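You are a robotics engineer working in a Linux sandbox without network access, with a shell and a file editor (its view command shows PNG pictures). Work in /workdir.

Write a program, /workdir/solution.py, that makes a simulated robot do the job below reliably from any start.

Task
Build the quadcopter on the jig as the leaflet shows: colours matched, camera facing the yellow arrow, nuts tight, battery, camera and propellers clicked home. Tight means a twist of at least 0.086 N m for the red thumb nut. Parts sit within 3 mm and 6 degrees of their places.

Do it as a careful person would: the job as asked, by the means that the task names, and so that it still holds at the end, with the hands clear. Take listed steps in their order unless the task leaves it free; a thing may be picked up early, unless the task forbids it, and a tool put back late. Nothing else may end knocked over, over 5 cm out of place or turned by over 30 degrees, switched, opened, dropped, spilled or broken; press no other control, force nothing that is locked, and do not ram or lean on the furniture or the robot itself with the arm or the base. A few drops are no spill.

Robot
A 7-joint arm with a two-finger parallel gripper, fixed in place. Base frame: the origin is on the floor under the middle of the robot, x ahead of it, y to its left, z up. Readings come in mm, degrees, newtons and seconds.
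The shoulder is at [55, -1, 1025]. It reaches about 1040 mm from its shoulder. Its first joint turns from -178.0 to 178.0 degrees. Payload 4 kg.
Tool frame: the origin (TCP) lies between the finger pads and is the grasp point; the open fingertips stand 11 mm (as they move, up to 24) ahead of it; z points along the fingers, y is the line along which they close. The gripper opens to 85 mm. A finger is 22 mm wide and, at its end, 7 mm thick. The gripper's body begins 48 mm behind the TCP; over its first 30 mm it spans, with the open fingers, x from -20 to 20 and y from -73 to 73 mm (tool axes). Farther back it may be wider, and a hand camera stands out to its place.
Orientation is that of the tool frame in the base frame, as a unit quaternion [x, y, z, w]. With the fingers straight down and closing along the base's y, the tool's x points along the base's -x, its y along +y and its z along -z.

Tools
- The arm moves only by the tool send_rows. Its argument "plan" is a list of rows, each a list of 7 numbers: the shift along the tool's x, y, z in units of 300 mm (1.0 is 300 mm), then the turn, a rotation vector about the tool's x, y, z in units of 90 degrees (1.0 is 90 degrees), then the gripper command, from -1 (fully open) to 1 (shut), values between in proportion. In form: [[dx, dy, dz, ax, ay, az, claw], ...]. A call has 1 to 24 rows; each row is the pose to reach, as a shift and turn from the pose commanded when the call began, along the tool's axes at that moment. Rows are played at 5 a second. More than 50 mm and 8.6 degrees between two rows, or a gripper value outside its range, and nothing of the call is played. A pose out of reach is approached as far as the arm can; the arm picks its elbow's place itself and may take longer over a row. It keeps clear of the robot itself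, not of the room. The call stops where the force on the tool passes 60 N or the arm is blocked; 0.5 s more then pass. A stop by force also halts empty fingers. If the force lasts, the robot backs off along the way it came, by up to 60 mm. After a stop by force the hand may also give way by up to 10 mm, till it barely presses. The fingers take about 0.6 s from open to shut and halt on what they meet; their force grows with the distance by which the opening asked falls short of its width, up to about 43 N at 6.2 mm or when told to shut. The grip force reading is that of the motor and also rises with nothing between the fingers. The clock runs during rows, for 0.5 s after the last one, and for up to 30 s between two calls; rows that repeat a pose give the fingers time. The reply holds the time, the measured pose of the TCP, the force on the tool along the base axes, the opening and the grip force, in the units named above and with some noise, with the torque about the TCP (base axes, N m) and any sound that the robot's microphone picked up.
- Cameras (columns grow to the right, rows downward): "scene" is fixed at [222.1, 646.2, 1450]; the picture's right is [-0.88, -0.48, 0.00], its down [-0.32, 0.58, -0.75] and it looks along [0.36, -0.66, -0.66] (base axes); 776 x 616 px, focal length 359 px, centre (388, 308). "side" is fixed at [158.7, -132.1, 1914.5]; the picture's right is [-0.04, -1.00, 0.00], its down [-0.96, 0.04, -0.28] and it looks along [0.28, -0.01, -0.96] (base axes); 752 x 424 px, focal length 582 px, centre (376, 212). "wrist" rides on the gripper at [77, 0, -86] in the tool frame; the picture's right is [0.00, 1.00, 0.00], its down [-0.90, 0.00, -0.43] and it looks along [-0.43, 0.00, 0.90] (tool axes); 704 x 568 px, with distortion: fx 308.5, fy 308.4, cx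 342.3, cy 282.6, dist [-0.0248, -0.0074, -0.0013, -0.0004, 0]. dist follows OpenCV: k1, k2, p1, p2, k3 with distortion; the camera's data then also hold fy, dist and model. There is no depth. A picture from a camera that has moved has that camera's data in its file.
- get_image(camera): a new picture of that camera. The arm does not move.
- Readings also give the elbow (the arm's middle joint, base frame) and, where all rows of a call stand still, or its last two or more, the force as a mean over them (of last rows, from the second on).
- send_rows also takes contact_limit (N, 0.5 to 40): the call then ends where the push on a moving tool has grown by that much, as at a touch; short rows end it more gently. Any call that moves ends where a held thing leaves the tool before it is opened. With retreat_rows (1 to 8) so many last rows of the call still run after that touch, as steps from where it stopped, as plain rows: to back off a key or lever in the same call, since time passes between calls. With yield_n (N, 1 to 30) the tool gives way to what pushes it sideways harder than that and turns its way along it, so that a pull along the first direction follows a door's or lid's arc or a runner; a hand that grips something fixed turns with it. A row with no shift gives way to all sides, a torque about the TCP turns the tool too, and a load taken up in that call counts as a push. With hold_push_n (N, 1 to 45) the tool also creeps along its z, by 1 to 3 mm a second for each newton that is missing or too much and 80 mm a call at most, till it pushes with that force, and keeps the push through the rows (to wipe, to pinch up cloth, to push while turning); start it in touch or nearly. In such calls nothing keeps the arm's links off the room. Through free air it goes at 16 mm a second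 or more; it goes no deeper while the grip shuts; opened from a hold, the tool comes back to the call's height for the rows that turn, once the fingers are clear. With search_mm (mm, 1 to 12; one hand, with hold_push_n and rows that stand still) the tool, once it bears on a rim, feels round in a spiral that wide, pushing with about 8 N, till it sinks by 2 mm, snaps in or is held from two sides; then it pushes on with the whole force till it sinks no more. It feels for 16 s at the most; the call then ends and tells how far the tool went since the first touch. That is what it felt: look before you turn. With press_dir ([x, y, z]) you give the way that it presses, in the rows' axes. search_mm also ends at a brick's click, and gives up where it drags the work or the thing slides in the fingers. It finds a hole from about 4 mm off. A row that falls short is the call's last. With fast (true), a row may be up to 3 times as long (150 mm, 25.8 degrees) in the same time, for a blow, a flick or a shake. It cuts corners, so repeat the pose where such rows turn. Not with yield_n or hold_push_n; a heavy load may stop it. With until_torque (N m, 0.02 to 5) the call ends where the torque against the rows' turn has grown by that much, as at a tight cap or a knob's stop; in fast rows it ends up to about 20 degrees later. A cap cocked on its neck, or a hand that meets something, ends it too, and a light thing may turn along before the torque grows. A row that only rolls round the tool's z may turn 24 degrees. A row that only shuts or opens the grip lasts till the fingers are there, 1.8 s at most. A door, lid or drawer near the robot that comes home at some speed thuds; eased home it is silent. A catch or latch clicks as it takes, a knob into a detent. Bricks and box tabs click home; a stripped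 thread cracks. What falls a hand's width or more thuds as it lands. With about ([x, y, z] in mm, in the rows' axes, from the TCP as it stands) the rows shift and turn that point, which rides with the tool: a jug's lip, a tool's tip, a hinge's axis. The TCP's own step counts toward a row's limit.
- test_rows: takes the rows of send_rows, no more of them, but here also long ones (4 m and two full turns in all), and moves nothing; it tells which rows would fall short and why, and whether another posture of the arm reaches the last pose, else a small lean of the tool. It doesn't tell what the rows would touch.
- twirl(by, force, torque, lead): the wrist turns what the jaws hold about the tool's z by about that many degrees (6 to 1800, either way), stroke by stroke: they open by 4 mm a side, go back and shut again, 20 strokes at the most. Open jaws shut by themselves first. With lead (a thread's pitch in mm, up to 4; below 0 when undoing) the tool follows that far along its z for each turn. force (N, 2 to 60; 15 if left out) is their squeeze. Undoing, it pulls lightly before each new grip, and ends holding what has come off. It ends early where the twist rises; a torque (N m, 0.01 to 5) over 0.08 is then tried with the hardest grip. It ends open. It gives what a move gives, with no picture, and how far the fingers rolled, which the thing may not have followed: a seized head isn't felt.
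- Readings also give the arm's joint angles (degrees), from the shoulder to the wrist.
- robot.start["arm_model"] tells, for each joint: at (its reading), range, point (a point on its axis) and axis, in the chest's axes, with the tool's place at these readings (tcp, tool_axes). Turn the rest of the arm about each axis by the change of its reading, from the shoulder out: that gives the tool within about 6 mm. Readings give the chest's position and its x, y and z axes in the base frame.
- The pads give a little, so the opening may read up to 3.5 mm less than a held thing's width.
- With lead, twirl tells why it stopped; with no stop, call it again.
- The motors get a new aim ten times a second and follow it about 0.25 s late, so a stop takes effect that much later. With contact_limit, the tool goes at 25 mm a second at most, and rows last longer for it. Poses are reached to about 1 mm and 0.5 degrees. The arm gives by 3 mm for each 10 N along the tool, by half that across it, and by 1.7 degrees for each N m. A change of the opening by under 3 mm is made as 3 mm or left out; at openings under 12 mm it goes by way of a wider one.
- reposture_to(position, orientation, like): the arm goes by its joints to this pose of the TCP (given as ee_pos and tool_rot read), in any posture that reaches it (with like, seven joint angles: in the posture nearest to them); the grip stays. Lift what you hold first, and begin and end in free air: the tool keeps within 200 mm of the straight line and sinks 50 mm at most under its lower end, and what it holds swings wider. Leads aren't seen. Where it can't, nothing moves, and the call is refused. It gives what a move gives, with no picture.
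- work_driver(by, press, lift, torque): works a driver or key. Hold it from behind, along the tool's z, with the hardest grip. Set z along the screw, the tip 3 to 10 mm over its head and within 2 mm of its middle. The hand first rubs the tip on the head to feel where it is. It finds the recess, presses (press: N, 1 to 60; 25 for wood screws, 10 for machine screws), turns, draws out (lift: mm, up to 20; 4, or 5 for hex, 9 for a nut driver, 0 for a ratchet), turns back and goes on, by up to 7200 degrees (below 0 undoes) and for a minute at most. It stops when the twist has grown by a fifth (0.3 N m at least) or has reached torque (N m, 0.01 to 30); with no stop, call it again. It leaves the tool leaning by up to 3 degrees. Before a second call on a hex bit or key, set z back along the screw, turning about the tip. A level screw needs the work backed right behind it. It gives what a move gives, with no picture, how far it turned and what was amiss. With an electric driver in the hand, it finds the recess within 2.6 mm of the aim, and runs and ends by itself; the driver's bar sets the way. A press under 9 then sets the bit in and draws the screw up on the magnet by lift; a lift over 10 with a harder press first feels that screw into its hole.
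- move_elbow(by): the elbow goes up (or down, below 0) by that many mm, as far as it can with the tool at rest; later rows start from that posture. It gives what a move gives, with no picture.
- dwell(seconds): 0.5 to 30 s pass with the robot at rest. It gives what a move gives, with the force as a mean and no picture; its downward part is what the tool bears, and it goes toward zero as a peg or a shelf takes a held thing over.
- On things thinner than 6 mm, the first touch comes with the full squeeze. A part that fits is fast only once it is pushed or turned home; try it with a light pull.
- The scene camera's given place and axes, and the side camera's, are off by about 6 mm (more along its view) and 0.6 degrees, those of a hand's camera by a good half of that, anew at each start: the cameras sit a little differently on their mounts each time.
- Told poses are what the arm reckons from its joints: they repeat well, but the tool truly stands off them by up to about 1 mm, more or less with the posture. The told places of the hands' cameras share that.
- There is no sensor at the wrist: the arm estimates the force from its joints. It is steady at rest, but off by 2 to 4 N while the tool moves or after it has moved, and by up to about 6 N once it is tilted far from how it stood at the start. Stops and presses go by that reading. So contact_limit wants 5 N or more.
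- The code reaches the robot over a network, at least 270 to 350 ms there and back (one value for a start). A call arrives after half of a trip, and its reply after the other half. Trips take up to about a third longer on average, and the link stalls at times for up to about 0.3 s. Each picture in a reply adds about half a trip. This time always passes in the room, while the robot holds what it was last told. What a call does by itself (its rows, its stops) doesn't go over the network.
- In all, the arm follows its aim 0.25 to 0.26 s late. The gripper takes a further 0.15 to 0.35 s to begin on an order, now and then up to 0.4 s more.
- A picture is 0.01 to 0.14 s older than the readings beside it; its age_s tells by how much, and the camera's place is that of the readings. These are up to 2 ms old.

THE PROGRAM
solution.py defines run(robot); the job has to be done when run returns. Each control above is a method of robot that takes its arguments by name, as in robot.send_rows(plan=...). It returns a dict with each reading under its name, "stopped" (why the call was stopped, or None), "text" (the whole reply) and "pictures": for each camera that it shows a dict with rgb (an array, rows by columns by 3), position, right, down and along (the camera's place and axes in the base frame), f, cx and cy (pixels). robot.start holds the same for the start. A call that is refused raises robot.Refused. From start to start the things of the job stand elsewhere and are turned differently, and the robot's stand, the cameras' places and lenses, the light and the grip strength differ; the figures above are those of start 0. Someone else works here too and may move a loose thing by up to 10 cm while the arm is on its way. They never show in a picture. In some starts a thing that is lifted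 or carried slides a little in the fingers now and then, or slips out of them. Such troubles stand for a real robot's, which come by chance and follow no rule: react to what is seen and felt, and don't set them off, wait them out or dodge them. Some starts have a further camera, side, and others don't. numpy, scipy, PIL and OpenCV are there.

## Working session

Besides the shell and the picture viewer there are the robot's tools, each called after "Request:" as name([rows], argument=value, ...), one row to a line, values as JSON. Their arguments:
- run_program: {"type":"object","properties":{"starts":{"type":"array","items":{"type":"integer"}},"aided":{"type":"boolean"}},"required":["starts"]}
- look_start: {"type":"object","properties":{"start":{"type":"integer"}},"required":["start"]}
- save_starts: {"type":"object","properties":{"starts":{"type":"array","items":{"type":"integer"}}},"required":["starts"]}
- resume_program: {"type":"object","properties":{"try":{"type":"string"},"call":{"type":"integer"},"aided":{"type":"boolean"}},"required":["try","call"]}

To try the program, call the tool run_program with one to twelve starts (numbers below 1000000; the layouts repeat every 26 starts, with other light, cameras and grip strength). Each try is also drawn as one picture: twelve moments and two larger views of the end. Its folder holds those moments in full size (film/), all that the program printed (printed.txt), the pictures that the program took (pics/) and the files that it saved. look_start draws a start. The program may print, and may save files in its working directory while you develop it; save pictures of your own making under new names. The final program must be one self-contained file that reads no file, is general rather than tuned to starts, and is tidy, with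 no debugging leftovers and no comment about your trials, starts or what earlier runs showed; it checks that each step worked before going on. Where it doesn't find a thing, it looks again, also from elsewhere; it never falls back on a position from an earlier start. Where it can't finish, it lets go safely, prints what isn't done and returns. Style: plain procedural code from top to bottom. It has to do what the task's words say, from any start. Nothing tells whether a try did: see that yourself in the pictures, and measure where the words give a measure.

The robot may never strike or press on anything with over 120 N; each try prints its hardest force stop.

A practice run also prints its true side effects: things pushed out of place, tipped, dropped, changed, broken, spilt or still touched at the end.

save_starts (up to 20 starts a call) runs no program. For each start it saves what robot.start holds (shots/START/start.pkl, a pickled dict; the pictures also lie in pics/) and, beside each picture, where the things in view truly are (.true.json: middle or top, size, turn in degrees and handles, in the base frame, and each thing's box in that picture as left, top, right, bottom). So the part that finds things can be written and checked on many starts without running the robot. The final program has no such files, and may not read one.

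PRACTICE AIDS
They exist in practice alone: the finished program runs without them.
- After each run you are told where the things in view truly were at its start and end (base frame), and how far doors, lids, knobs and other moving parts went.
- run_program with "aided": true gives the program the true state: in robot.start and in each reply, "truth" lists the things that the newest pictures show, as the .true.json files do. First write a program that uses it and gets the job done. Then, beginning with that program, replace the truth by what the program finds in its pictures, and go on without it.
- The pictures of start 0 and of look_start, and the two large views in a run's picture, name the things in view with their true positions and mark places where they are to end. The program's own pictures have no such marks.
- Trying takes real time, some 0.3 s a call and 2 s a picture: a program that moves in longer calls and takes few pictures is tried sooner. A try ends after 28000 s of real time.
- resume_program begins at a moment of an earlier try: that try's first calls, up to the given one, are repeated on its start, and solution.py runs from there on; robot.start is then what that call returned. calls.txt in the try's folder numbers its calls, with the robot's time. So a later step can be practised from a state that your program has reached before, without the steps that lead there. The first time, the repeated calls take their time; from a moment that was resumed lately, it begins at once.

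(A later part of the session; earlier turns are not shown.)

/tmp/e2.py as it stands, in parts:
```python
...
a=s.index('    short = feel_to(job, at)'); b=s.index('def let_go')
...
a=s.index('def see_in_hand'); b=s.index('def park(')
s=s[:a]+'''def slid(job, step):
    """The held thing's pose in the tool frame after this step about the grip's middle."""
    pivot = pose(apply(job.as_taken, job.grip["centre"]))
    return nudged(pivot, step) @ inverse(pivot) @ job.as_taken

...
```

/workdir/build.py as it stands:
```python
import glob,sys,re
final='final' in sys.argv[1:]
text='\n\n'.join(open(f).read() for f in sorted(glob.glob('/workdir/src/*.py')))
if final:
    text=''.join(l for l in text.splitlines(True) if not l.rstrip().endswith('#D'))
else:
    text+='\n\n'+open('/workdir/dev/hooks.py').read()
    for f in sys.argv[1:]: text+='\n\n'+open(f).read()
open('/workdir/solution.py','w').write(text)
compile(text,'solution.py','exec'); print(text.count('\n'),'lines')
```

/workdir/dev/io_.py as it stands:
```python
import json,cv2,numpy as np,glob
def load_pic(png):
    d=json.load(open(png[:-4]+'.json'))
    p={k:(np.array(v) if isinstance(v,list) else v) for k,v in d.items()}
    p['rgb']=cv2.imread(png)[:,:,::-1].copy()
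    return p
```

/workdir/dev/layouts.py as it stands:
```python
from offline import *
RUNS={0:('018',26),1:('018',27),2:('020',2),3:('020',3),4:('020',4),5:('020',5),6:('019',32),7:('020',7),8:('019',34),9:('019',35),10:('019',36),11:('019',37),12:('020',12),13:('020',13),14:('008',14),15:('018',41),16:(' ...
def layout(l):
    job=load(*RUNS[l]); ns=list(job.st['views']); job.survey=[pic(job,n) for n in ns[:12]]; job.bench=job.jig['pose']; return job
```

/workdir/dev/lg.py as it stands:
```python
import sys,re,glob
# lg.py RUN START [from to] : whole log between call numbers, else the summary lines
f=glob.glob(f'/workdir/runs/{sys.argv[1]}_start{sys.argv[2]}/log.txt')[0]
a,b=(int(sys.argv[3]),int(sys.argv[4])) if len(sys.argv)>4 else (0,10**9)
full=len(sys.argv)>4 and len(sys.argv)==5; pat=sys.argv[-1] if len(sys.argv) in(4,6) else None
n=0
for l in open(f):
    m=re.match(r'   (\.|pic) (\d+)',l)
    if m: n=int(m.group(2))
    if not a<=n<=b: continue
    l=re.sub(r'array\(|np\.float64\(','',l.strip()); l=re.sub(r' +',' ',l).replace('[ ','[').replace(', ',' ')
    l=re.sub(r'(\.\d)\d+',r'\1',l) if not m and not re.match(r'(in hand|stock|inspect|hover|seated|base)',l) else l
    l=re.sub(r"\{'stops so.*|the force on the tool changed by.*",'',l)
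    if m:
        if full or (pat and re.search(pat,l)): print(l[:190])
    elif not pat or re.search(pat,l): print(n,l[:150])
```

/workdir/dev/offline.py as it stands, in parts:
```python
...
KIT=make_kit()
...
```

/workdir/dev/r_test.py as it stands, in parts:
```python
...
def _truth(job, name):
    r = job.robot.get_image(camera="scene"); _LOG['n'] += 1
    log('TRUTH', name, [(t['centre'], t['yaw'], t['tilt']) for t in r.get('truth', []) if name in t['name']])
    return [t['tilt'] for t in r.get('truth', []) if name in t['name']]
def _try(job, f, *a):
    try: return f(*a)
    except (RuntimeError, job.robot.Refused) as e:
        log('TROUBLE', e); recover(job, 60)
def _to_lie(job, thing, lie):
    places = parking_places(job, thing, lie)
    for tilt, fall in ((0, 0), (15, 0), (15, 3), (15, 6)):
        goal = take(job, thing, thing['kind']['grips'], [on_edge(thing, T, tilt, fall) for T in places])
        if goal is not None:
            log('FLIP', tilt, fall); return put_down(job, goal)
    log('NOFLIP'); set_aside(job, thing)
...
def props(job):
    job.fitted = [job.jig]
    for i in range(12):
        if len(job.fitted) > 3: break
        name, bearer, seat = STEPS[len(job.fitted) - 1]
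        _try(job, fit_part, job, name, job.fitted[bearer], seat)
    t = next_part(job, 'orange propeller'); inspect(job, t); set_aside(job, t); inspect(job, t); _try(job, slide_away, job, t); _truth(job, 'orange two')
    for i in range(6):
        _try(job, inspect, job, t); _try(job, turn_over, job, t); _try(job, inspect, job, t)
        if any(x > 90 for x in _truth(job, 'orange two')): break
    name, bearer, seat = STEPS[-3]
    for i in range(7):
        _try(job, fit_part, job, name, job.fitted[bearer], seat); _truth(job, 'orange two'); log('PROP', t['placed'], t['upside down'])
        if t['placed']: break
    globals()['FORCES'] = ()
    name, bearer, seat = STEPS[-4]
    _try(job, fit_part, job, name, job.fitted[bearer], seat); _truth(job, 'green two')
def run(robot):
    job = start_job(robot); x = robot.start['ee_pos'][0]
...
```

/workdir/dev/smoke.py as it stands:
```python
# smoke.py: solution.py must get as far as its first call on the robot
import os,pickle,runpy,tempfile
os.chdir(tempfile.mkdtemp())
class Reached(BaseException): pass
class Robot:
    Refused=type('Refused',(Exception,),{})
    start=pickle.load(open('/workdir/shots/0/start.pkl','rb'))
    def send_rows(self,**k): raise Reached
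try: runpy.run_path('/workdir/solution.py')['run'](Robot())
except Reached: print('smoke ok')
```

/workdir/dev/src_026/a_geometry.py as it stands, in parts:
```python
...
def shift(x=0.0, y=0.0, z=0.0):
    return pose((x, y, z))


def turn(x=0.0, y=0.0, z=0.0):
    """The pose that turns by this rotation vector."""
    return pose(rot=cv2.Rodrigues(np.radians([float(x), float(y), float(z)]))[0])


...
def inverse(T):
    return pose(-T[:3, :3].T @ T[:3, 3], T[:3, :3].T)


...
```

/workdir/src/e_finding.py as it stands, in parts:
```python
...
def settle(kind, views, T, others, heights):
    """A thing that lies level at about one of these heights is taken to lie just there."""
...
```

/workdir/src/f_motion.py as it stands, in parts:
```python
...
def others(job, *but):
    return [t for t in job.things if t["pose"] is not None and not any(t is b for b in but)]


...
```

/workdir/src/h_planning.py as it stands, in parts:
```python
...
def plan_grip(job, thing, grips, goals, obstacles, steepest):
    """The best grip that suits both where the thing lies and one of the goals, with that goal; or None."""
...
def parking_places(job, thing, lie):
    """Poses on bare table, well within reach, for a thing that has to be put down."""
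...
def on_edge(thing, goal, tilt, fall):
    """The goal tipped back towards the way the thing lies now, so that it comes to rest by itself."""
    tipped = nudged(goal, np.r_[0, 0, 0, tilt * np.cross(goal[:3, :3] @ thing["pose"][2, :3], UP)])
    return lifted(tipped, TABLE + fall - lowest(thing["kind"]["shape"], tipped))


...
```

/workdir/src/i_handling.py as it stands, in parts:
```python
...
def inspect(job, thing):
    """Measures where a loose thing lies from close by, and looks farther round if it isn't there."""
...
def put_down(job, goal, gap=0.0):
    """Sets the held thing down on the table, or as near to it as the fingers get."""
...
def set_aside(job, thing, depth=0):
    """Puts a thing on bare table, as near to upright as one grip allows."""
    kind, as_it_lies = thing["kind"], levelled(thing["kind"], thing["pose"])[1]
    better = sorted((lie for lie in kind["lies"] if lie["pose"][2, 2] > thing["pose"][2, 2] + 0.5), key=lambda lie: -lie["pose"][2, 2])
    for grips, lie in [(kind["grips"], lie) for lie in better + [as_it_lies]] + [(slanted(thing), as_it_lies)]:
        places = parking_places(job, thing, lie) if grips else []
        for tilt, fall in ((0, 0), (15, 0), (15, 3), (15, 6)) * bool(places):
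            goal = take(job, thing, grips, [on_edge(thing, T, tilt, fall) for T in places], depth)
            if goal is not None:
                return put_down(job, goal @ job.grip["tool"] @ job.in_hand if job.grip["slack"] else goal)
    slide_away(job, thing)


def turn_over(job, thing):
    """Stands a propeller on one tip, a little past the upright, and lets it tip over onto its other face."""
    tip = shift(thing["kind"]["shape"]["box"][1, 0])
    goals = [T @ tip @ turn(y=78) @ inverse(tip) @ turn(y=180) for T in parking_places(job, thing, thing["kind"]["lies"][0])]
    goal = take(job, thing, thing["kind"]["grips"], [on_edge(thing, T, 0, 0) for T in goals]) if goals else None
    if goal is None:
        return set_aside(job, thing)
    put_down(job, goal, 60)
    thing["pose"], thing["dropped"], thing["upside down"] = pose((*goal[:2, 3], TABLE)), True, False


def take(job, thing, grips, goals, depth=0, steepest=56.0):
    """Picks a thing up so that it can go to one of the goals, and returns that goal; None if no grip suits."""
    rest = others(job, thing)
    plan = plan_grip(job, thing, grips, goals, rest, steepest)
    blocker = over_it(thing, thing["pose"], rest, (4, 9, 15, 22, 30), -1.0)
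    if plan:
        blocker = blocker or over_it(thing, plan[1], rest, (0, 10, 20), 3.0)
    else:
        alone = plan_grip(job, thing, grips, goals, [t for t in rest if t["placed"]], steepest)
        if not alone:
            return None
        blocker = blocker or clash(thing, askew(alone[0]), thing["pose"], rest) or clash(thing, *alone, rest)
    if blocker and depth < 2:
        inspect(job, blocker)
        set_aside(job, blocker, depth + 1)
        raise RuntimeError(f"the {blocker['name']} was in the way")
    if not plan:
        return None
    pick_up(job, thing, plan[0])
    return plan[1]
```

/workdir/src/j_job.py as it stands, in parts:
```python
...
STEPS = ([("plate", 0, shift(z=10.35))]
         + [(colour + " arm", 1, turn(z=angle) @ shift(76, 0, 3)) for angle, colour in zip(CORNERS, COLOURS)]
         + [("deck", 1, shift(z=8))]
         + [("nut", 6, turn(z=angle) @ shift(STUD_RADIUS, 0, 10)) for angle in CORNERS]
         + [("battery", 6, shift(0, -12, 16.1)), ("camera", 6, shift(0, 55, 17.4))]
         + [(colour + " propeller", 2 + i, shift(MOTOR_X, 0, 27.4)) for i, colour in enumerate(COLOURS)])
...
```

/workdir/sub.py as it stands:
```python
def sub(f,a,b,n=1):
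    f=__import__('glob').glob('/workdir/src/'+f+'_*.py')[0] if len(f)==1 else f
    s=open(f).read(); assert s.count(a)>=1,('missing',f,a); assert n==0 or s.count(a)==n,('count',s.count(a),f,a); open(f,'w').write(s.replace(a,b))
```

```bash
cd /workdir && cat dev/offline.py; sed -n 1,200p dev/dry.py | head -120; cat src/f_motion.py
```

```text
from devfit import *
from truths import truth
KIT=make_kit()
def load(run,s=None):
    d=glob.glob(f'/workdir/runs/{run}_start{"*" if s is None else s}')[0]; st=pickle.load(open(d+'/state.pkl','rb'))
    if os.path.exists(d+'/stock.job'):
        j=pickle.load(open(d+'/stock.job','rb')); st['things']=[(t['name'],t['pose'],t['placed']) for t in j['things']]; st['camera']=j['camera']
    job=SimpleNamespace(kit=KIT,things=[],jig=None,leaflet=None,survey=[],held=None,in_hand=None,claw=-1.0,gap=85.,shoulder=st['shoulder'],camera=st['camera'],told_camera=st['told_camera'],dir=d,st=st)
    for n,P,pl in st['things']:
        if n in('jig','leaflet'): t=dict(name=n,kind=KIT[n],pose=P,placed=True); setattr(job,n,t); job.things.append(t)
    return job
def pic(job,n):
    v=make_view(load_pic(sorted(glob.glob(f'{job.dir}/pics/*_wrist.png'),key=lambda f:int(f.split('/')[-1].split('_')[0]))[list(job.st['views']).index(n)-len(job.st['views'])])); v.update(job.st['views'][n]); v['n']=n
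    v['tool']=pose(v['tool'][:3,3],v['told'][:3,:3]@job.told_camera[:3,:3].T)
    v['things']=[dict(name=a,kind=KIT[a],pose=P,placed=pl) for a,P,pl in v['things']]
    return mount_view(job,v)
def pics(job): return [pic(job,n) for n in job.st['views']]
def plain(v): return (np.clip(v['rgb'][...,::-1]*0.8,0,1)*255).astype(np.uint8)
# dry.py MODE seeds [layouts] : kinematic dry run of the planner. MODE plain | moved | dropped
from layouts import *
import devfit, collections
G=devfit._G; mode=sys.argv[1]; seeds=eval(sys.argv[2]); Ls=[int(x) for x in sys.argv[3:] if x.isdigit()] or range(26); verbose='v' in sys.argv
if not verbose: G['log']=lambda *a: None
G['truth_of']=lambda *a: ''
CAN=make_shape([rod(28,0,90,'dark')],4.0)
def play_(job,path,**o):
    for T in path:
        q=joints_for(job,T)[0]; job.bend=min(job.bend,q[5])
        for c in job.cans: job.near=min(job.near,distance(hand_shape(round(job.gap)),T,CAN,c,30))
        job.leaf=min(job.leaf,distance(hand_shape(round(job.gap)),T,job.leaflet['kind']['shape'],job.leaflet['pose'],30))
    job.aim=job.tool=path[-1]; job.reply={'joint angles':q,'contact_force':[0,0,0],'stopped':None}; return True
def set_gap_(job,g): job.gap=min(g,85) if g else job.gap
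def inspect_(job,t):
    if not look_at(job,t['pose'][:3,3],175+t['kind']['shape']['radius']/3): raise RuntimeError('no viewpoint '+t['name'])
    t['views']=best_views(job.survey,t['pose'][:3,3],2)
def pick_(job,t,grip):
    at=t['pose']@askew(grip)['tool']; travel(job,at@shift(z=-HOVER)); job.gap=grip['open']; play_(job,line(job.aim,at)); job.gap=grip['gap']
    job.held,job.grip,job.in_hand=t,grip,inverse(grip['tool']); job.picks.append((t['name'],round(lean_of(at)),round(apart(grip['skew'],UPRIGHT)[1]))); play_(job,line(job.aim,lifted(job.aim,30)))
def let_(job,gap):
    job.held['pose']=job.tool@job.in_hand; job.held=None; job.gap=min(gap,85); play_(job,line(job.aim,job.aim@shift(z=-HOVER)))
def feel_(job,goal,f=0): play_(job,line(job.aim,goal)); job.asides+=['SLIDE']*(f==12.0); return 0
def put_(job,goal,gap=0):
    t=job.held; travel(job,lifted(goal@inverse(job.in_hand),25)); play_(job,[goal@inverse(job.in_hand)]); let_(job,job.grip['open']); t['pose']=levelled(t['kind'],t['pose'])[0]; t['pose']=lifted(t['pose'],TABLE-lowest(t['kind']['shape'],t['pose'])); job.asides.append(t['name'])
def lower_(job,base,seat):
    travel(job,lifted(base['pose']@seat@inverse(job.in_hand),job.held['kind']['entry']+12)); play_(job,[base['pose']@seat@inverse(job.in_hand)]); job.clicked=bool(job.held['kind']['proud'])
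def screw_(job,goal): let_(job,28); return True
def sits_(job,t,base,seat,*a): t['pose']=base['pose']@seat; look_at(job,t['pose'][:3,3]); return True
def recover_(job,h):
    if job.held: job.held=None
def unwind_(job): job.trouble['unwind']+=1; play_(job,[midway(job,heading(job.aim[:3,3]-job.shoulder),300)])
def print_(*a):
    if verbose: print(*a)
    job.trouble[' '.join(map(str,a[1:]))]+=1
G.update(feel_to=feel_,play=play_,set_gap=set_gap_,look=lambda job:1,inspect=inspect_,pick_up=pick_,let_go=let_,put_down=put_,lower_onto=lower_,press=lambda job,f,path=(),**o:(job.asides.append("SLIDE"),play_(job,path)) if path else 0,click_home=lambda job,g:let_(job,job.grip["open"]) or True,in_views=lambda *a:UPRIGHT,follow=lambda *a:1,screw_home=screw_,sits=sits_,recover=recover_,check_work=lambda job:0,print=print_,unwind=unwind_)
for l in Ls:
  base=layout(l); st=base.st
  first=st['things'] if os.path.exists(base.dir+'/stock.job') or l==14 else next(v['things'] for v in st['views'].values() if len(v['things'])>3)
  if l==14: first=[(n,P,0) for n,P in pickle.load(open('dev/things_14.pkl','rb'))]
  for seed in seeds:
    job=SimpleNamespace(**vars(base)); job.things=[base.jig,base.leaflet]; job.robot=SimpleNamespace(Refused=RuntimeError); job.clicked=False; job.chance=np.random.default_rng(0); job.marks=1
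    job.things+=[dict(name=n,kind=KIT[n],pose=P,placed=False,dropped=False,tried=[],views=[],misses=0,**{'upside down':False}) for n,P,_ in first if n not in('jig','leaflet')]
    rng=np.random.default_rng(seed*100+l); J=job.jig['pose']
    for t in job.things[2:]:
        if t['pose'] is None: print(l,'missing',t['name']); continue
        t['pose']=settle(t['kind'],[],t['pose'],[],t['kind']['heights'])
        if mode!='plain' and rng.random()<0.5:
            for _ in range(50):
                a=rng.uniform(0,6.28); p=t['pose'][:3,3]+100*rng.random()**.5*np.array([np.cos(a),np.sin(a),0]); p[2]=TABLE
                lie=levelled(t['kind'],t['pose'])[1] if mode=='moved' else t['kind']['lies'][rng.integers(len(t['kind']['lies']))]
                T=pose(p)@turn(z=rng.uniform(0,360))@lie['pose']; b=apply(inverse(J),p)
                if np.linalg.norm((p-job.shoulder)[:2])<840 and b[1]<185 and abs(b[0])<570 and not in_the_way(t['kind']['shape'],T,others(job,t),2): t['pose']=T; break
    job.cans=[J@shift(x,-400,-9.7) for x in(452,-465)]; job.near=job.leaf=30; job.bend=90; job.picks=[]; job.asides=[]; job.trouble=collections.Counter()
    play_(job,[job.survey[-1]['tool']]); t0=time.time(); res='ok'
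    try: build(job)
    except LookupError as e:
        res='FAIL '+str(e); n=str(e).split('the ')[1].split(" can")[0] if 'the ' in str(e) else ''
        for t in others(job):
            if t['name']==n and not t['placed']: res+=' %s r%d up%s'%(apply(inverse(J),t['pose'][:3,3]).round(),np.linalg.norm((t['pose'][:3,3]-job.shoulder)[:2]),t['pose'][:3,2].round(1))
    if res!='ok' or mode=='plain' or job.near<10 or verbose: print(l,seed,res,'%ds'%(time.time()-t0),'can %d leaf %d bend %d'%(job.near,job.leaf,job.bend),'aside',[a[:8] for a in job.asides],dict(job.trouble) or '',flush=True)
# ---------------------------------------------------------------- reach and room

UPPER_ARM, FOREARM, WRIST_TO_TCP = 420.8, 314.4, 309.5
OPEN = 85.0
HOVER = 40.0


def wrapped(angle):
    return (angle + 180) % 360 - 180


def lean_of(T):
    return float(np.degrees(np.arccos(np.clip(-T[2, 2], -1, 1))))


def joints_for(job, T):
    """Joint angles with the elbow straight up, for the nearest reach there is; and the wrist's distance."""
    wrist = T[:3, 3] - WRIST_TO_TCP * T[:3, 2] - job.shoulder
    span = np.linalg.norm(wrist)
    inner = np.degrees(np.arccos(np.clip([(UPPER_ARM ** 2 + FOREARM ** 2 - span ** 2) / (2 * UPPER_ARM * FOREARM),
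                                          (UPPER_ARM ** 2 + span ** 2 - FOREARM ** 2) / (2 * UPPER_ARM * span)], -1, 1)))
    swing, lift, elbow = heading(wrist), np.degrees(np.arccos(wrist[2] / span)) - inner[1], 180 - inner[0]
    hand = (turn(z=swing) @ turn(y=lift + elbow))[:3, :3].T @ T[:3, :3]
    twist = wrapped(2 * heading(hand[:2, 2])) / 2
    hand = turn(z=-twist)[:3, :3] @ hand
    bend, roll = heading(hand[[2, 0], 2]), heading(hand[1, [1, 0]])
    return np.array([swing, lift, 0, elbow, -twist, bend, wrapped(180 - roll)]), span


def tool_for(job, joints):
    swing, lift, _, elbow, twist, bend, roll = joints
    return (pose(job.shoulder) @ turn(z=swing) @ turn(y=lift) @ shift(z=UPPER_ARM) @ turn(y=elbow) @ shift(z=FOREARM)
            @ turn(z=-twist) @ turn(y=bend) @ shift(z=WRIST_TO_TCP) @ turn(z=180 - roll))


def reachable(job, T, spare=1.0):
    joints, span = joints_for(job, T)
    return 244 + 4 * spare < span < 731 - 7 * spare and abs(joints[5]) < 115 - 5 * spare and abs(joints[6]) < 172 - 17 * spare


def distance(shape, T, other, U, limit):
    """The least distance between two shapes, counted up to limit."""
    least = limit
    if np.linalg.norm((T - U)[:3, 3]) < shape["radius"] + other["radius"] + limit:
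        for a, b, relative in ((shape, other, inverse(U) @ T), (other, shape, inverse(T) @ U)):
            low, high = b["box"] + [[-limit], [limit]]
            middle, half = apply(relative, a["box"].mean(axis=0)), np.abs(relative[:3, :3]) @ (a["box"][1] - a["box"][0]) / 2
            if (middle - half > high).any() or (middle + half < low).any():
                return limit
            points = apply(relative, a["rim"])
            points = points[((points > low) & (points < high)).all(axis=1)]
            if len(points):
                least = min(least, clearance(b, points).min())
    return least


def lowest(shape, T):
    return float((shape["corners"] @ T[2, :3]).min() + T[2, 3])


def in_the_way(shape, T, things, room):
    """The first of the things that comes nearer than room to the shape, or None."""
    for thing in things:
        need = room + thing["kind"].get("berth", 0)
        if distance(shape, T, thing["kind"]["shape"], thing["pose"], max(need, 0.1)) < need:
            return thing
    return None


def moving_shapes(job, T):
    shapes = [(hand_shape(round(job.gap)), T)]
    return shapes + [(job.held["kind"]["shape"], T @ job.in_hand)] if job.held else shapes


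def others(job, *but):
    return [t for t in job.things if t["pose"] is not None and not any(t is b for b in but)]


# ---------------------------------------------------------------- moving

def take_in(job, reply):
    job.reply, job.gap = reply, float(np.clip(reply["finger_gap"], 0, OPEN))
    job.tool = pose(reply["ee_pos"], Rotation.from_quat(reply["tool_rot"]).as_matrix())
    heard = reply.get("heard", "")
    job.clicked = (job.clicked or "snap" in heard or "click" in heard) and "pop" not in heard
    if job.jig and (job.held or reply.get("stopped")) and apart(job.tool, job.jig["pose"])[0] < 190:
        job.stirred = True
    log_reply(job, reply)  #D
    return reply


def line(A, B, step=40.0, turn_step=7.0):
    length, angle = apart(A, B)
    count = int(np.ceil(max(length / step, angle / turn_step, 1)))
    return [between(A, B, (i + 1) / count) for i in range(count)]


def rows_for(job, path):
    steps = [inverse(job.aim) @ T for T in path]
    return [np.r_[S[:3, 3] / 300, rotvec(S) / 90, job.claw].tolist() for S in steps]


def check_hold(job):
    """Raises where the fingers have lost their load, which then counts as dropped right below."""
    if job.held and (job.gap < job.grip["gap"] - 4 or job.reply["gripper_force"] < 10):
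        if take_in(job, job.robot.dwell(seconds=1.0))["finger_gap"] < 2.5:
            thing, T = job.held, job.tool @ job.in_hand
            thing["pose"], thing["dropped"] = shift(z=TABLE - lowest(thing["kind"]["shape"], T)) @ T, True
            job.held = None
            raise RuntimeError(f"the {thing['name']} slipped out of the fingers")


def play(job, path, **options):
    """Runs through the poses. Returns False where the arm stopped on the way."""
    for first in range(0, len(path), 18):
        part = path[first:first + 18]
        reply = take_in(job, job.robot.send_rows(plan=rows_for(job, part), **options))
        arrived = not reply["stopped"] and apart(job.tool, part[-1])[0] < 8 and apart(job.tool, part[-1])[1] < 4
        job.aim = between(part[-1], job.tool, 0.3) if arrived else job.tool
        check_hold(job)
        if not arrived:
            return False
    return True


def move(job, goal):
    for _ in range(2):
        if play(job, line(job.aim, goal)):
            return
        if job.reply["stopped"]:
            break
    raise RuntimeError(f"the arm stopped on its way: {job.reply['stopped']}")


def feel_to(job, goal, force=6.0):
    """Goes slowly, and stops at a touch. Returns how far short of the goal the tool is."""
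    start = job.aim
    play(job, line(start, goal, 4.0), contact_limit=force)
    return float((goal - job.tool)[:3, 3] @ unit((goal - start)[:3, 3]))


def press(job, force, path=(), **options):
    """Pushes straight down with this force, on the spot or along a path."""
    rows = rows_for(job, path or [job.aim] * 10)
    take_in(job, job.robot.send_rows(plan=rows, hold_push_n=force, press_dir=(-job.aim[2, :3]).tolist(), **options))
    job.aim = job.tool


def ease_off(job, left=4.0):
    """Lowers the arm's push on whatever it bears on to what may be left, in steps too small to turn it into a pull."""
    for _ in range(8):
        job.aim, push = job.tool, job.reply["contact_force"][2]
        if push > left:
            take_in(job, job.robot.send_rows(plan=rows_for(job, [lifted(job.aim, 0.3 * (push - left) + 1)] * 3)))
    job.aim = job.tool


def draw_back(job):
    """Takes the fingers out along the tool. Some of a push may still be in the commanded pose, so the aim is taken anew."""
    ease_off(job)
    play(job, line(job.aim, job.aim @ shift(z=-HOVER)))
    job.aim = job.tool


def set_gap(job, gap):
    job.claw = float(np.clip(1 - 2 * gap / OPEN, -1, 1))
    take_in(job, job.robot.send_rows(plan=[[0, 0, 0, 0, 0, 0, job.claw]]))


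def sweep(job, A, B):
    """Poses along the straight line, with the hand turning the way that the last joint allows."""
    ends = []
    for T in (A, B):
        tilt = unit(np.cross(-UP, T[:3, 2])) * lean_of(T)
        joints = job.reply["joint angles"] if apart(T, job.tool)[1] < 1 and T is A else joints_for(job, T)[0]
        near = joints[0] + joints[6] - joints[4] * np.cos(np.radians(joints[5]))
        ends.append(np.r_[T[:3, 3], tilt, near + wrapped(heading((turn(*-tilt) @ T)[:3, 0]) - near)])
    change = ends[1] - ends[0]
    count = int(np.ceil(max(np.linalg.norm(change[:3]) / 40, (np.linalg.norm(change[3:6]) + abs(change[6])) / 7.5, 1)))
    return [pose(x[:3]) @ turn(*x[3:6]) @ turn(z=x[6]) @ turn(x=180) for x in np.linspace(*ends, count + 1)[1:]]


def swing(job, A, B):
    """Poses along the way on which all joints turn evenly."""
    first, last = joints_for(job, A)[0], joints_for(job, B)[0]
    count = int(np.ceil(np.abs(last - first).max() / 5))
    stops = [A] + [tool_for(job, joints) for joints in np.linspace(first, last, count + 1)[1:-1]] + [B]
    return [T for U, V in zip(stops, stops[1:]) for T in line(U, V, 45.0, 8.0)]


def raised(job, T, floor):
    """T drawn back along the tool until the hand and its load are above floor."""
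    rise = floor - min(lowest(shape, U) for shape, U in moving_shapes(job, T))
    return T @ shift(z=max(rise, 0) / T[2, 2])


def midway(job, bearing, height):
    """The upright tool over the near part of the table."""
    return pose(job.shoulder * (1, 1, 0)) @ turn(z=bearing) @ shift(440, 0, TABLE + height) @ turn(x=180)


def route(job, goal):
    """A low way to the goal that is clear of all known things and doesn't flip the wrist, if need be by the middle of the table."""
    obstacles = others(job, job.held)
    for room in (12, 3, -1):
        for floor in TABLE + np.array([45, 60, 80, 120, 180, 280]):
            start, end = raised(job, job.aim, floor), raised(job, goal, floor)
            middle = raised(job, midway(job, heading(unit(start[:3, 3] - job.shoulder) + unit(end[:3, 3] - job.shoulder)), 0), floor)
            for way, stops in itertools.product((sweep, swing), ([start, end], [start, middle, end])):
                across = [T for A, B in zip(stops, stops[1:]) for T in way(job, A, B)]
                path = line(job.aim, start) + across + line(end, goal)
                joints = np.array([joints_for(job, T)[0] for T in [start] + across])
                flips = (np.abs(np.diff(joints[:, 5])) > 25).any()
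                fine = (T for A, B in zip([start] + across, across) for T in line(A, B, 15.0, 8.0))
                if not flips and all(reachable(job, T, 0) for T in path[2:]) and not any(
                        lowest(shape, U) < floor - 15 or in_the_way(shape, U, obstacles, room)
                        for T in fine for shape, U in moving_shapes(job, T)):
                    return path
    return None


def unwind(job):
    """Takes the hand high over the table, and the arm back to its usual posture."""
    start, home = raised(job, job.aim, TABLE + 60), midway(job, heading(job.aim[:3, 3] - job.shoulder), 300)
    if not play(job, line(job.aim, start) + line(start, pose(home[:3, 3], start[:3, :3]))):
        play(job, line(job.aim, lifted(job.aim, max(home[2, 3] - job.aim[2, 3], 0))))
    take_in(job, job.robot.reposture_to(position=home[:3, 3].tolist(), orientation=Rotation.from_matrix(home[:3, :3]).as_quat().tolist(),
                                        like=joints_for(job, home)[0].tolist()))
    job.aim = job.tool
    check_hold(job)


def elbow_up_along(job, path):
    """Runs through the poses and keeps the elbow up. Returns False where the joints don't allow the way."""
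    for first in range(0, len(path), 18):
        arrived = play(job, path[first:first + 18])
        if job.reply["stopped"]:
            raise RuntimeError(f"the arm stopped on its way: {job.reply['stopped']}")
        if abs(job.reply["joint angles"][2]) > 25:
            take_in(job, job.robot.move_elbow(by=150))
        if not arrived:
            return False
    return True


def travel(job, goal):
    for stalls in range(3):
        joints = np.abs(job.reply["joint angles"])
        path = route(job, goal) if joints[2] < 70 and joints[4] < 110 and stalls < 2 else None
        if path is None:
            unwind(job)
            path = route(job, goal)
        if path is None:
            break
        if elbow_up_along(job, path):
            return
    raise RuntimeError("no free way")
```

```bash
cd /workdir && grep -n "def hand_shape" -A22 src/b_shapes.py; grep -n "def propeller_solids" -A12 src/b_shapes.py; cat > dev/t_topple.py <<'E'
from layouts import *
import devfit
G=devfit._G
for l in (16,6):
    base=layout(l); st=base.st
    first=st['things'] if os.path.exists(base.dir+'/stock.job') else next(v['things'] for v in st['views'].values() if len(v['things'])>3)
    job=SimpleNamespace(**vars(base)); job.things=[base.jig,base.leaflet]
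    job.things+=[dict(name=n,kind=KIT[n],pose=P,placed=False,dropped=False,tried=[],views=[],misses=0) for n,P,_ in first if 'prop' in n]
    t=job.things[-1]; t['pose']=settle(t['kind'],[],t['pose'],[],t['kind']['heights'])
    pl=parking_places(job,t,t['kind']['lies'][0])
    for k in (0,3,6):
        t['pose']=pl[k]
        tip=shift(t['kind']['shape']['box'][1,0])
        for ang in (78,82):
          goals=[on_edge(t,T@tip@turn(y=ang)@inverse(tip)@turn(y=180),0,0) for T in parking_places(job,t,t['kind']['lies'][0])]
          for steep in (56,65,75,85):
            t0=time.time(); G['log']=lambda *a: print(l,k,ang,steep,*a)
            plan_grip(job,t,t['kind']['grips'],goals,others(job,t),steep)
E
cd dev && timeout 550 python t_topple.py | cut -c1-150
```

```text
116:def hand_shape(gap, room=0.0):
117-    """Fingers, wrist and hand camera in the tool frame, with this much room to the sides."""
118-    return make_shape(finger_solids(gap, room) + [rod(48, -330, -78, "hand", sides=8), block(40, 102, -24, 24, -125, -72, "hand"),
119-                                                  block(40, 100, -50, 50, -190, -125, "hand"),
120-                                                  block(-66, -40, -24, 24, -130, -80, "hand")], 4.0)
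73:def propeller_solids(colour):
74-    blade = prism(mirrored([(5, 5.3), (18, 8.1), (33, 9.2), (48, 7.4), (63.5, 3.9)]), -0.5, 0.5, colour)
75-    pitch = 13 if colour == "green" else -13
76-    return [rod(7.05, -4, 4, colour)] + [moved(turn(z=a) @ turn(x=pitch), [blade])[0] for a in (0, 180)]
77-
78-
79-def jig_solids(colours):
80-    solids = [block(-119, 119, -119, 119, -9.7, 0, "wood"), block(-12.5, 12.5, -66, 66, 0, 10, "grey"),
81-              prism(ARROW, 0, 0.1, "yellow")]
82-    solids += [rod(2, 10, 17, "steel", 0, y, 8) for y in (-57, 57)]
83-    for a, colour in zip(CORNERS, colours):
84-        solids += moved(turn(z=a), [rod(7, 0, 10, "grey", STUD_RADIUS), block(110.5, 129.5, -18.8, 18.8, 0, 13.3, colour)])
85-        for side in (0, 180):
16 0 78 56 plan orange propeller inf 1500 None
16 0 78 65 plan orange propeller inf 1500 None
16 0 78 75 plan orange propeller inf 1500 None
16 0 78 85 plan orange propeller inf 1500 None
16 0 82 56 plan orange propeller inf 1500 None
16 0 82 65 plan orange propeller inf 1500 None
16 0 82 75 plan orange propeller inf 1500 None
16 0 82 85 plan orange propeller inf 1500 None
16 3 78 56 plan orange propeller 16.189027390354354 1480 ((0, 0, 0), 0.5, 50, 52, 0, np.float64(4.4), np.float64(-9.0), 90)
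16 3 78 65 plan orange propeller 16.189027390354354 1444 ((0, 0, 0), 0.5, 50, 52, 0, np.float64(4.4), np.float64(-9.0), 90)
16 3 78 75 plan orange propeller 15.377955212222371 1427 ((0, 0, 0), 2.5, 35, 67, 0, np.float64(4.0), np.float64(9.0), -90)
16 3 78 85 plan orange propeller 15.377955212222371 1413 ((0, 0, 0), 2.5, 35, 67, 0, np.float64(4.0), np.float64(9.0), -90)
16 3 82 56 plan orange propeller 15.883288119878836 1460 ((0, 0, 0), 0.5, 50, 48, 0, np.float64(4.4), np.float64(-9.0), 90)
16 3 82 65 plan orange propeller 14.779219642043515 1424 ((0, 0, 0), 2.5, 35, 63, 0, np.float64(4.0), np.float64(-9.0), 90)
16 3 82 75 plan orange propeller 14.779219642043515 1407 ((0, 0, 0), 2.5, 35, 63, 0, np.float64(4.0), np.float64(-9.0), 90)
16 3 82 85 plan orange propeller 14.779219642043515 1386 ((0, 0, 0), 2.5, 35, 63, 0, np.float64(4.0), np.float64(-9.0), 90)
16 6 78 56 plan orange propeller inf 1500 None
16 6 78 65 plan orange propeller inf 1500 None
16 6 78 75 plan orange propeller 15.970661284601215 1494 ((0, 0, 0), 2.5, 30, 72, 0, np.float64(4.4), np.float64(9.0), -90)
16 6 78 85 plan orange propeller 15.408913062860815 1482 ((0, 0, 0), 2.5, 25, 77, 0, np.float64(4.8), np.float64(9.0), -90)
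16 6 82 56 plan orange propeller inf 1500 None
16 6 82 65 plan orange propeller inf 1500 None
16 6 82 75 plan orange propeller 15.064023375180776 1487 ((0, 0, 0), 2.5, 25, 73, 0, np.float64(4.8), np.float64(9.0), -90)
16 6 82 85 plan orange propeller 14.662398067759673 1469 ((0, 0, 0), 0.5, 15, 83, 0, np.float64(4.0), np.float64(0.0), -90)
6 0 78 56 plan orange propeller inf 1500 None
6 0 78 65 plan orange propeller inf 1500 None
6 0 78 75 plan orange propeller inf 1500 None
6 0 78 85 plan orange propeller 15.44477304691173 1452 ((0, 0, 0), 2.5, 20, 82, 0, np.float64(5.2), np.float64(9.0), -90)
6 0 82 56 plan orange propeller inf 1500 None
6 0 82 65 plan orange propeller inf 1500 None
6 0 82 75 plan orange propeller 15.225134379584977 1474 ((0, 0, 0), 2.5, 25, 73, 0, np.float64(4.8), np.float64(9.0), -90)
6 0 82 85 plan orange propeller 14.438204689282836 1403 ((0, 0, 0), 0.5, 15, 83, 0, np.float64(4.0), np.float64(0.0), -90)
6 3 78 56 plan orange propeller inf 1500 None
6 3 78 65 plan orange propeller 17.60334430010625 1455 ((0, 0, 0), 0.5, 40, 62, 0, np.float64(5.2), np.float64(9.0), -90)
6 3 78 75 plan orange propeller 15.311611204930944 1399 ((0, 0, 0), 2.5, 30, 72, 0, np.float64(4.4), np.float64(9.0), -90)
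6 3 78 85 plan orange propeller 15.311611204930944 1349 ((0, 0, 0), 2.5, 30, 72, 0, np.float64(4.4), np.float64(9.0), -90)
6 3 82 56 plan orange propeller inf 1500 None
6 3 82 65 plan orange propeller 15.117129788338007 1405 ((0, 0, 0), 2.5, 35, 63, 0, np.float64(4.0), np.float64(9.0), -90)
6 3 82 75 plan orange propeller 14.939935971065248 1349 ((0, 0, 0), 2.5, 30, 68, 0, np.float64(4.4), np.float64(9.0), -90)
6 3 82 85 plan orange propeller 14.505114623302633 1275 ((0, 0, 0), 0.5, 15, 83, 0, np.float64(4.0), np.float64(0.0), -90)
6 6 78 56 plan orange propeller 16.173544549827263 1449 ((0, 0, 0), 0.5, 55, 47, 0, np.float64(4.4), np.float64(-9.0), 90)
6 6 78 65 plan orange propeller 16.173544549827263 1352 ((0, 0, 0), 0.5, 55, 47, 0, np.float64(4.4), np.float64(-9.0), 90)
6 6 78 75 plan orange propeller 15.232628134425234 1296 ((0, 0, 0), 2.5, 35, 67, 0, np.float64(4.0), np.float64(9.0), -90)
6 6 78 85 plan orange propeller 15.232628134425234 1246 ((0, 0, 0), 2.5, 35, 67, 0, np.float64(4.0), np.float64(9.0), -90)
6 6 82 56 plan orange propeller 15.855435173307873 1385 ((0, 0, 0), 0.5, 55, 43, 0, np.float64(4.4), np.float64(-9.0), 90)
6 6 82 65 plan orange propeller 14.855956200541385 1290 ((0, 0, 0), 2.5, 35, 63, 0, np.float64(4.0), np.float64(-9.0), 90)
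6 6 82 75 plan orange propeller 14.855956200541385 1234 ((0, 0, 0), 2.5, 35, 63, 0, np.float64(4.0), np.float64(-9.0), 90)
6 6 82 85 plan orange propeller 14.674461745650325 1160 ((0, 0, 0), 0.5, 15, 83, 0, np.float64(4.0), np.float64(0.0), -90)
```

```bash
cd /workdir && python - <<'E'
from sub import sub
sub('i', '''    """Stands a propeller on one tip, a little past the upright, and lets it tip over onto its other face."""
    tip = shift(thing["kind"]["shape"]["box"][1, 0])
    goals = [T @ tip @ turn(y=78) @ inverse(tip) @ turn(y=180) for T in parking_places(job, thing, thing["kind"]["lies"][0])]
    goal = take(job, thing, thing["kind"]["grips"], [on_edge(thing, T, 0, 0) for T in goals]) if goals else None
    if goal is None:
        return set_aside(job, thing)
    put_down(job, goal, 60)
''', '''    """Stands a propeller on one tip, a little past the upright, and lets it tip over onto its other face.

    Where the hand can't lean far enough along it, it is first laid so that it points at the robot."""
    kind, tip = thing["kind"], shift(thing["kind"]["shape"]["box"][1, 0])
    places = [T for T in parking_places(job, thing, kind["lies"][0]) if abs(T[:3, 1] @ (T[:3, 3] - job.shoulder)) < 100]
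    stood = [on_edge(thing, T @ tip @ turn(y=80) @ inverse(tip) @ turn(y=180), 0, 0) for T in places]
    goal = take(job, thing, kind["grips"], stood, 0, 70.0)
    if goal is None:
        goal = take(job, thing, kind["grips"], places)
        return set_aside(job, thing) if goal is None else put_down(job, goal)
    put_down(job, goal, 60)
''')
sub('i', '''    rest = others(job, thing)
    plan = plan_grip(job, thing, grips, goals, rest, steepest)
    blocker''', '''    if not grips or not goals:
        return None
    rest = others(job, thing)
    plan = plan_grip(job, thing, grips, goals, rest, steepest)
    blocker''')
sub('i', '''        places = parking_places(job, thing, lie) if grips else []
        for tilt, fall in ((0, 0), (15, 0), (15, 3), (15, 6)) * bool(places):''', '''        places = parking_places(job, thing, lie)
        for tilt, fall in ((0, 0), (15, 0), (15, 3), (15, 6)):''')
E
python build.py dev/r_test.py && python dev/smoke.py
cat > dev/t_topple.py <<'E'
from layouts import *
import devfit
G=devfit._G
for l in (16,6,2,11,20,23):
    base=layout(l); st=base.st
    first=st['things'] if os.path.exists(base.dir+'/stock.job') else next(v['things'] for v in st['views'].values() if len(v['things'])>3)
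    job=SimpleNamespace(**vars(base)); job.things=[base.jig,base.leaflet]
    job.things+=[dict(name=n,kind=KIT[n],pose=P,placed=False,dropped=False,tried=[],views=[],misses=0) for n,P,_ in first if 'prop' in n]
    t=job.things[-1]; t['pose']=settle(t['kind'],[],t['pose'],[],t['kind']['heights'])
    res=[]
    G['log']=lambda *a: res.append(a[4] and a[4][2:4]) if a[0]=='plan' else 0
    G['pick_up']=lambda *a: 0
    def put(job,goal,gap=0): t['pose']=goal; res.append('TOPPLE' if gap else 'laid')
    G['put_down']=put
    for k in range(4):
        turn_over(job,t)
        if res[-1]=='TOPPLE': break
    print(l,res)
E
cd dev && timeout 550 python t_topple.py | cut -c1-200
```

```text
1921 lines
smoke okTraceback (most recent call last):
  File "/workdir/dev/t_topple.py", line 16, in <module>
    turn_over(job,t)
    ~~~~~~~~~^^^^^^^
  File "/workdir/src/i_handling.py", line 249, in turn_over
    return set_aside(job, thing) if goal is None else put_down(job, goal)
           ~~~~~~~~~^^^^^^^^^^^^
  File "/workdir/src/i_handling.py", line 235, in set_aside
    return put_down(job, goal @ job.grip["tool"] @ job.in_hand if job.grip["slack"] else goal)
                                                                  ^^^^^^^^
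AttributeError: 'types.SimpleNamespace' object has no attribute 'grip'
```

```bash
cd /workdir/dev && sed -i "s/G\['pick_up'\]=lambda \*a: 0/G['pick_up']=lambda job,t,g: setattr(job,'grip',g)/; s/    res=\[\]/    res=[]; pl=parking_places(job,t,t['kind']['lies'][0]); print(len(pl),[(round(abs(T[:3,1]@(T[:3,3]-job.shoulder)))) for T in pl][:30])/" t_topple.py && timeout 550 python t_topple.py | cut -c1-250
```

```text
10 [325, 657, 325, 657, 232, 367, 478, 232, 367, 478]
16 [(0, 0), 'laid', (0, 0), 'laid', (0, 0), 'laid', (0, 0), 'laid']
54 [61, 201, 328, 432, 507, 547, 550, 516, 446, 346, 222, 83, 61, 201, 328, 432, 507, 547, 550, 516, 446, 346, 222, 83, 142, 300, 438, 546, 617, 646]
6 [(55, 45), 'TOPPLE']
30 [494, 368, 217, 52, 117, 278, 420, 534, 611, 646, 638, 586, 494, 368, 217, 52, 117, 278, 420, 534, 611, 646, 638, 586, 590, 590, 353, 307, 353, 307]
2 [(50, 50), 'TOPPLE']
46 [77, 242, 390, 512, 599, 645, 647, 605, 522, 403, 257, 93, 77, 242, 390, 512, 599, 645, 647, 605, 522, 403, 257, 93, 89, 51, 188, 490, 89, 51]
11 [(55, 45), 'TOPPLE']
82 [43, 80, 198, 303, 387, 444, 471, 466, 430, 364, 273, 164, 43, 80, 198, 303, 387, 444, 471, 466, 430, 364, 273, 164, 142, 284, 408, 503, 564, 142]
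20 [(55, 45), 'TOPPLE']
58 [567, 623, 637, 607, 428, 31, 195, 346, 472, 567, 623, 637, 607, 428, 31, 195, 346, 472, 10, 144, 289, 414, 510, 572, 595, 577, 520, 428, 306, 164]
23 [(50, 50), 'TOPPLE']
```

```bash
cd /workdir && python - <<'E'
from sub import sub
sub('i', '''    places = [T for T in parking_places(job, thing, kind["lies"][0]) if abs(T[:3, 1] @ (T[:3, 3] - job.shoulder)) < 100]
''', '''    places = sorted(parking_places(job, thing, kind["lies"][0]), key=lambda T: abs(T[:3, 1] @ (T[:3, 3] - job.shoulder)))
''')
sub('i', '''take(job, thing, kind["grips"], places)
''', '''take(job, thing, kind["grips"], places[:4])
''')
E
python build.py dev/r_test.py && python dev/smoke.py; cd dev && timeout 550 python t_topple.py | grep "TOPPLE\|laid" | cut -c1-250
```

```text
1921 lines
smoke ok
16 [(55, 45), 'TOPPLE']
6 [(55, 45), 'TOPPLE']
2 [(55, 45), 'TOPPLE']
11 [(55, 45), 'TOPPLE']
20 [(55, 45), 'TOPPLE']
23 [(50, 50), 'TOPPLE']
```

```bash
cd /workdir && python - <<'E'
from sub import sub
sub('dev/r_test.py', """set_aside(job, t); inspect(job, t); _try(job, slide_away, job, t); _truth(job, 'orange two')
    for i in range(6):
        _try(job, inspect, job, t); _try(job, turn_over, job, t); _try(job, inspect, job, t)
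        if any(x > 90 for x in _truth(job, 'orange two')): break
""", """t['upside down'] = True
    for i in range(6):
        _try(job, inspect, job, t); _try(job, turn_over, job, t); _truth(job, 'orange two')
        if not t['upside down']: break
""")
sub('dev/r_test.py', """    globals()['FORCES'] = ()
    name, bearer, seat = STEPS[-4]
    _try(job, fit_part, job, name, job.fitted[bearer], seat); _truth(job, 'green two')
""", "")
sub('dev/r_test.py', "for i in range(7):", "for i in range(9):")
E
python build.py dev/r_test.py && python dev/smoke.py
```

```text
1918 lines
smoke ok
```

Request:
run_program(starts=[146], aided=true)

```text
start 146: the program ran to its end; ended at 534 s after 281 calls; force stops 0; side effects: none; picture: runs/030_start146/film.png
truly, at the start (base frame, mm): studded bottom plate middle [553.0, 128.0, 764.0], turned -4.0 degrees; green motor arm middle [266.0, 382.0, 758.0], turned -24.0 degrees; orange motor arm middle [421.0, 482.0, 758.0], turned 111.0 degrees; green motor arm middle [144.0, 610.0, 758.0], turned -137.0 degrees; orange motor arm middle [300.0, 472.0, 758.0], turned 135.0 degrees; top deck middle [732.0, 300.0, 763.0], turned -30.0 degrees; red thumb nut middle [388.0, 586.0, 747.0], turned 80.0 degrees; red thumb nut middle [568.0, 567.0, 747.0], turned -155.0 degrees; red thumb nut middle [272.0, 691.0, 747.0], turned 151.0 degrees; red thumb nut middle [496.0, 256.0, 756.0], turned 6.0 degrees; blue flight battery middle [464.0, 766.0, 753.0], turned -126.0 degrees; white nose camera middle [330.0, 744.0, 750.0], turned 132.0 degrees; green two-blade propeller middle [704.0, -13.0, 764.0], turned -35.0 degrees; orange two-blade propeller middle [740.0, 32.0, 764.0], turned -42.0 degrees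; green two-blade propeller middle [814.0, 122.0, 764.0], turned -37.0 degrees; orange two-blade propeller middle [777.0, 77.0, 764.0], turned -44.0 degrees
truly, at the end (base frame, mm): studded bottom plate middle [534.0, 330.0, 770.0], turned 135.0 degrees; green motor arm middle [458.0, 329.0, 781.0], turned 180.0 degrees; orange motor arm middle [534.0, 255.0, 781.0], turned -90.0 degrees; green motor arm middle [144.0, 610.0, 758.0], turned -137.0 degrees; orange motor arm middle [300.0, 472.0, 758.0], turned 135.0 degrees; top deck middle [732.0, 300.0, 763.0], turned -30.0 degrees; red thumb nut middle [388.0, 586.0, 747.0], turned 80.0 degrees; red thumb nut middle [568.0, 567.0, 747.0], turned -155.0 degrees; red thumb nut middle [272.0, 691.0, 747.0], turned 151.0 degrees; red thumb nut middle [496.0, 256.0, 756.0], turned 6.0 degrees; blue flight battery middle [464.0, 766.0, 753.0], turned -126.0 degrees; white nose camera middle [330.0, 744.0, 750.0], turned 132.0 degrees; green two-blade propeller middle [704.0, -13.0, 764.0], turned -35.0 degrees; orange two-blade propeller middle [740.0, 32.0, 764.0], turned -42.0 degrees; green two-blade propeller middle [814.0, 122.0, 764.0], turned -37.0 degrees; orange two-blade propeller middle [535.0, 210.0, 791.0], turned -88.0 degrees
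```

```bash
cd /workdir && python dev/lg.py 030 146 "TRUTH|PROP|TROUBLE|plan .*prop|lowered .*prop|press<|slide|inspect .*prop|hold .*prop" | cut -c1-170| head -70
```

```text
134 inspect orange propeller 0.94 ([-1.79 0.62 1.47]) [777.11 76.06 763.26]) [-0. 0. 1.]))
139 inspect orange propeller 0.94 ([-0.22 -0.06 -0.17]) [776.89 76.01 763.09]) [-0. 0. 1.]))
139 plan orange propeller 10.2 1141 ((0 0 0) 2.5 50 50 0 6.1) -9.0) 90)
147 hold orange propeller 0.9 [0.4 -0.0 0. -0. 0. 0.1] ([0.4 -0.0 0.  -0.  0.  0.1]) 0.9)
157 TRUTH orange two [([740.0 32.0 764.0] -42.0 0) ([641.0 107.0 744.0] 76.0 180)]
169 inspect orange propeller 0.87 ([-40.65 -32.78 5.57]) [642.11 106.66 745.57]) [-0. -0. 1.]))
174 inspect orange propeller 0.81 ([-0.32 -0.21 -0.82]) [641.78 106.44 744.74]) [0. 0. 1.]))
174 plan orange propeller 0.5 1488 ((0 0 0) 2.5 0 0 0 6.1) 0.0) -90)
181 hold orange propeller 0.3 [0.5 -0.0 -0. 0. -0. -0.7] ([0.6 0.0 0.  -0.  -0.  -2.2]) 0.5)
187 lowered orange propeller [0.2 -0.1 -0.1 0.0 0.1 0.0]
. 188 press<click_home<fit_part 370.2 [535.6 209.3 811.9] F [-4.9 -3.5 12.3] gap 12.5 46.5 q [16 44 -13 89 12 48 55]
. 189 press<click_home<fit_part 373.2 [535.7 209.4 811.7] F [-8.1 -5.2 22.8] gap 12.5 47.0 q [16 44 -13 89 12 48 55]
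. 190 press<click_home<fit_part 376.2 [535.7 209.5 811.7] F [-11.2 -6.8 33.5] gap 12.5 46.4 q [16 44 -13 89 12 48 55]
. 191 press<click_home<fit_part 379.1 [535.8 209.5 811.6] F [-15.1 -8.7 45.8] gap 12.5 47.1 q [16 44 -13 89 12 48 55]
. 202 press<click_home<fit_part 398.9 [536.2 210.6 818.9] F [-7.5 -3.7 21.6] gap 6.9 1.4 q [25 42 2 89 -2 48 2]
. 203 press<click_home<fit_part 401.8 [536.2 210.5 818.6] F [-13.2 -7.0 44.0] gap 7.3 1.6 q [25 42 2 89 -2 48 2]
208 TROUBLE the orange propeller isn't home
209 TRUTH orange two [([740.0 32.0 764.0] -42.0 0) ([535.0 210.0 790.0] 88.0 180)]
209 PROP False True
220 inspect orange propeller 0.87 ([0.03 0.14 0.31]) [535.68 210.03 790.9 ]) [-0. -0. 1.]))
220 plan orange propeller 12.0 1373 ((0 0 0) 2.5 35 65 0 4.0) 9.0) -90)
227 hold orange propeller 0.4 [-0.2 0.0 0. -0. 0. -0.3 ] ([-0.1 0.0 0.  -0.  0.  -0.4]) 0.4)
238 TRUTH orange two [([740.0 32.0 764.0] -42.0 0) ([690.0 157.0 744.0] 134.0 0)]
238 PROP False False
252 inspect orange propeller 0.92 ([-26.45 31.62 2.23]) [690.08 156.61 742.23]) [-0. 0. 1.]))
252 plan orange propeller 0.9 1488 ((0 0 0) 2.5 0 0 0 5.2) 0.0) 90)
259 hold orange propeller 0.8 [-0.0 0.0 0. 0. 0. 0.1] ([-0.0 0.0 0.  0.  0.  0.1]) 0.8)
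267 lowered orange propeller [-0.2 -0.1 1.4 -0.1 0.0 0.2]
. 268 press<click_home<fit_part 512.2 [535.5 210.2 814.1] F [-4.0 -3.2 12.3] gap 12.5 46.9 q [15 44 -14 88 14 49 56]
. 269 press<click_home<fit_part 515.1 [535.4 210.2 812.8] F [-7.1 -4.4 21.7] gap 12.5 46.7 q [15 44 -14 89 14 49 56] {'heard': 'snap'}
279 TRUTH orange two [([740.0 32.0 764.0] -42.0 0) ([535.0 210.0 791.0] -88.0 0)]
279 PROP True False
```

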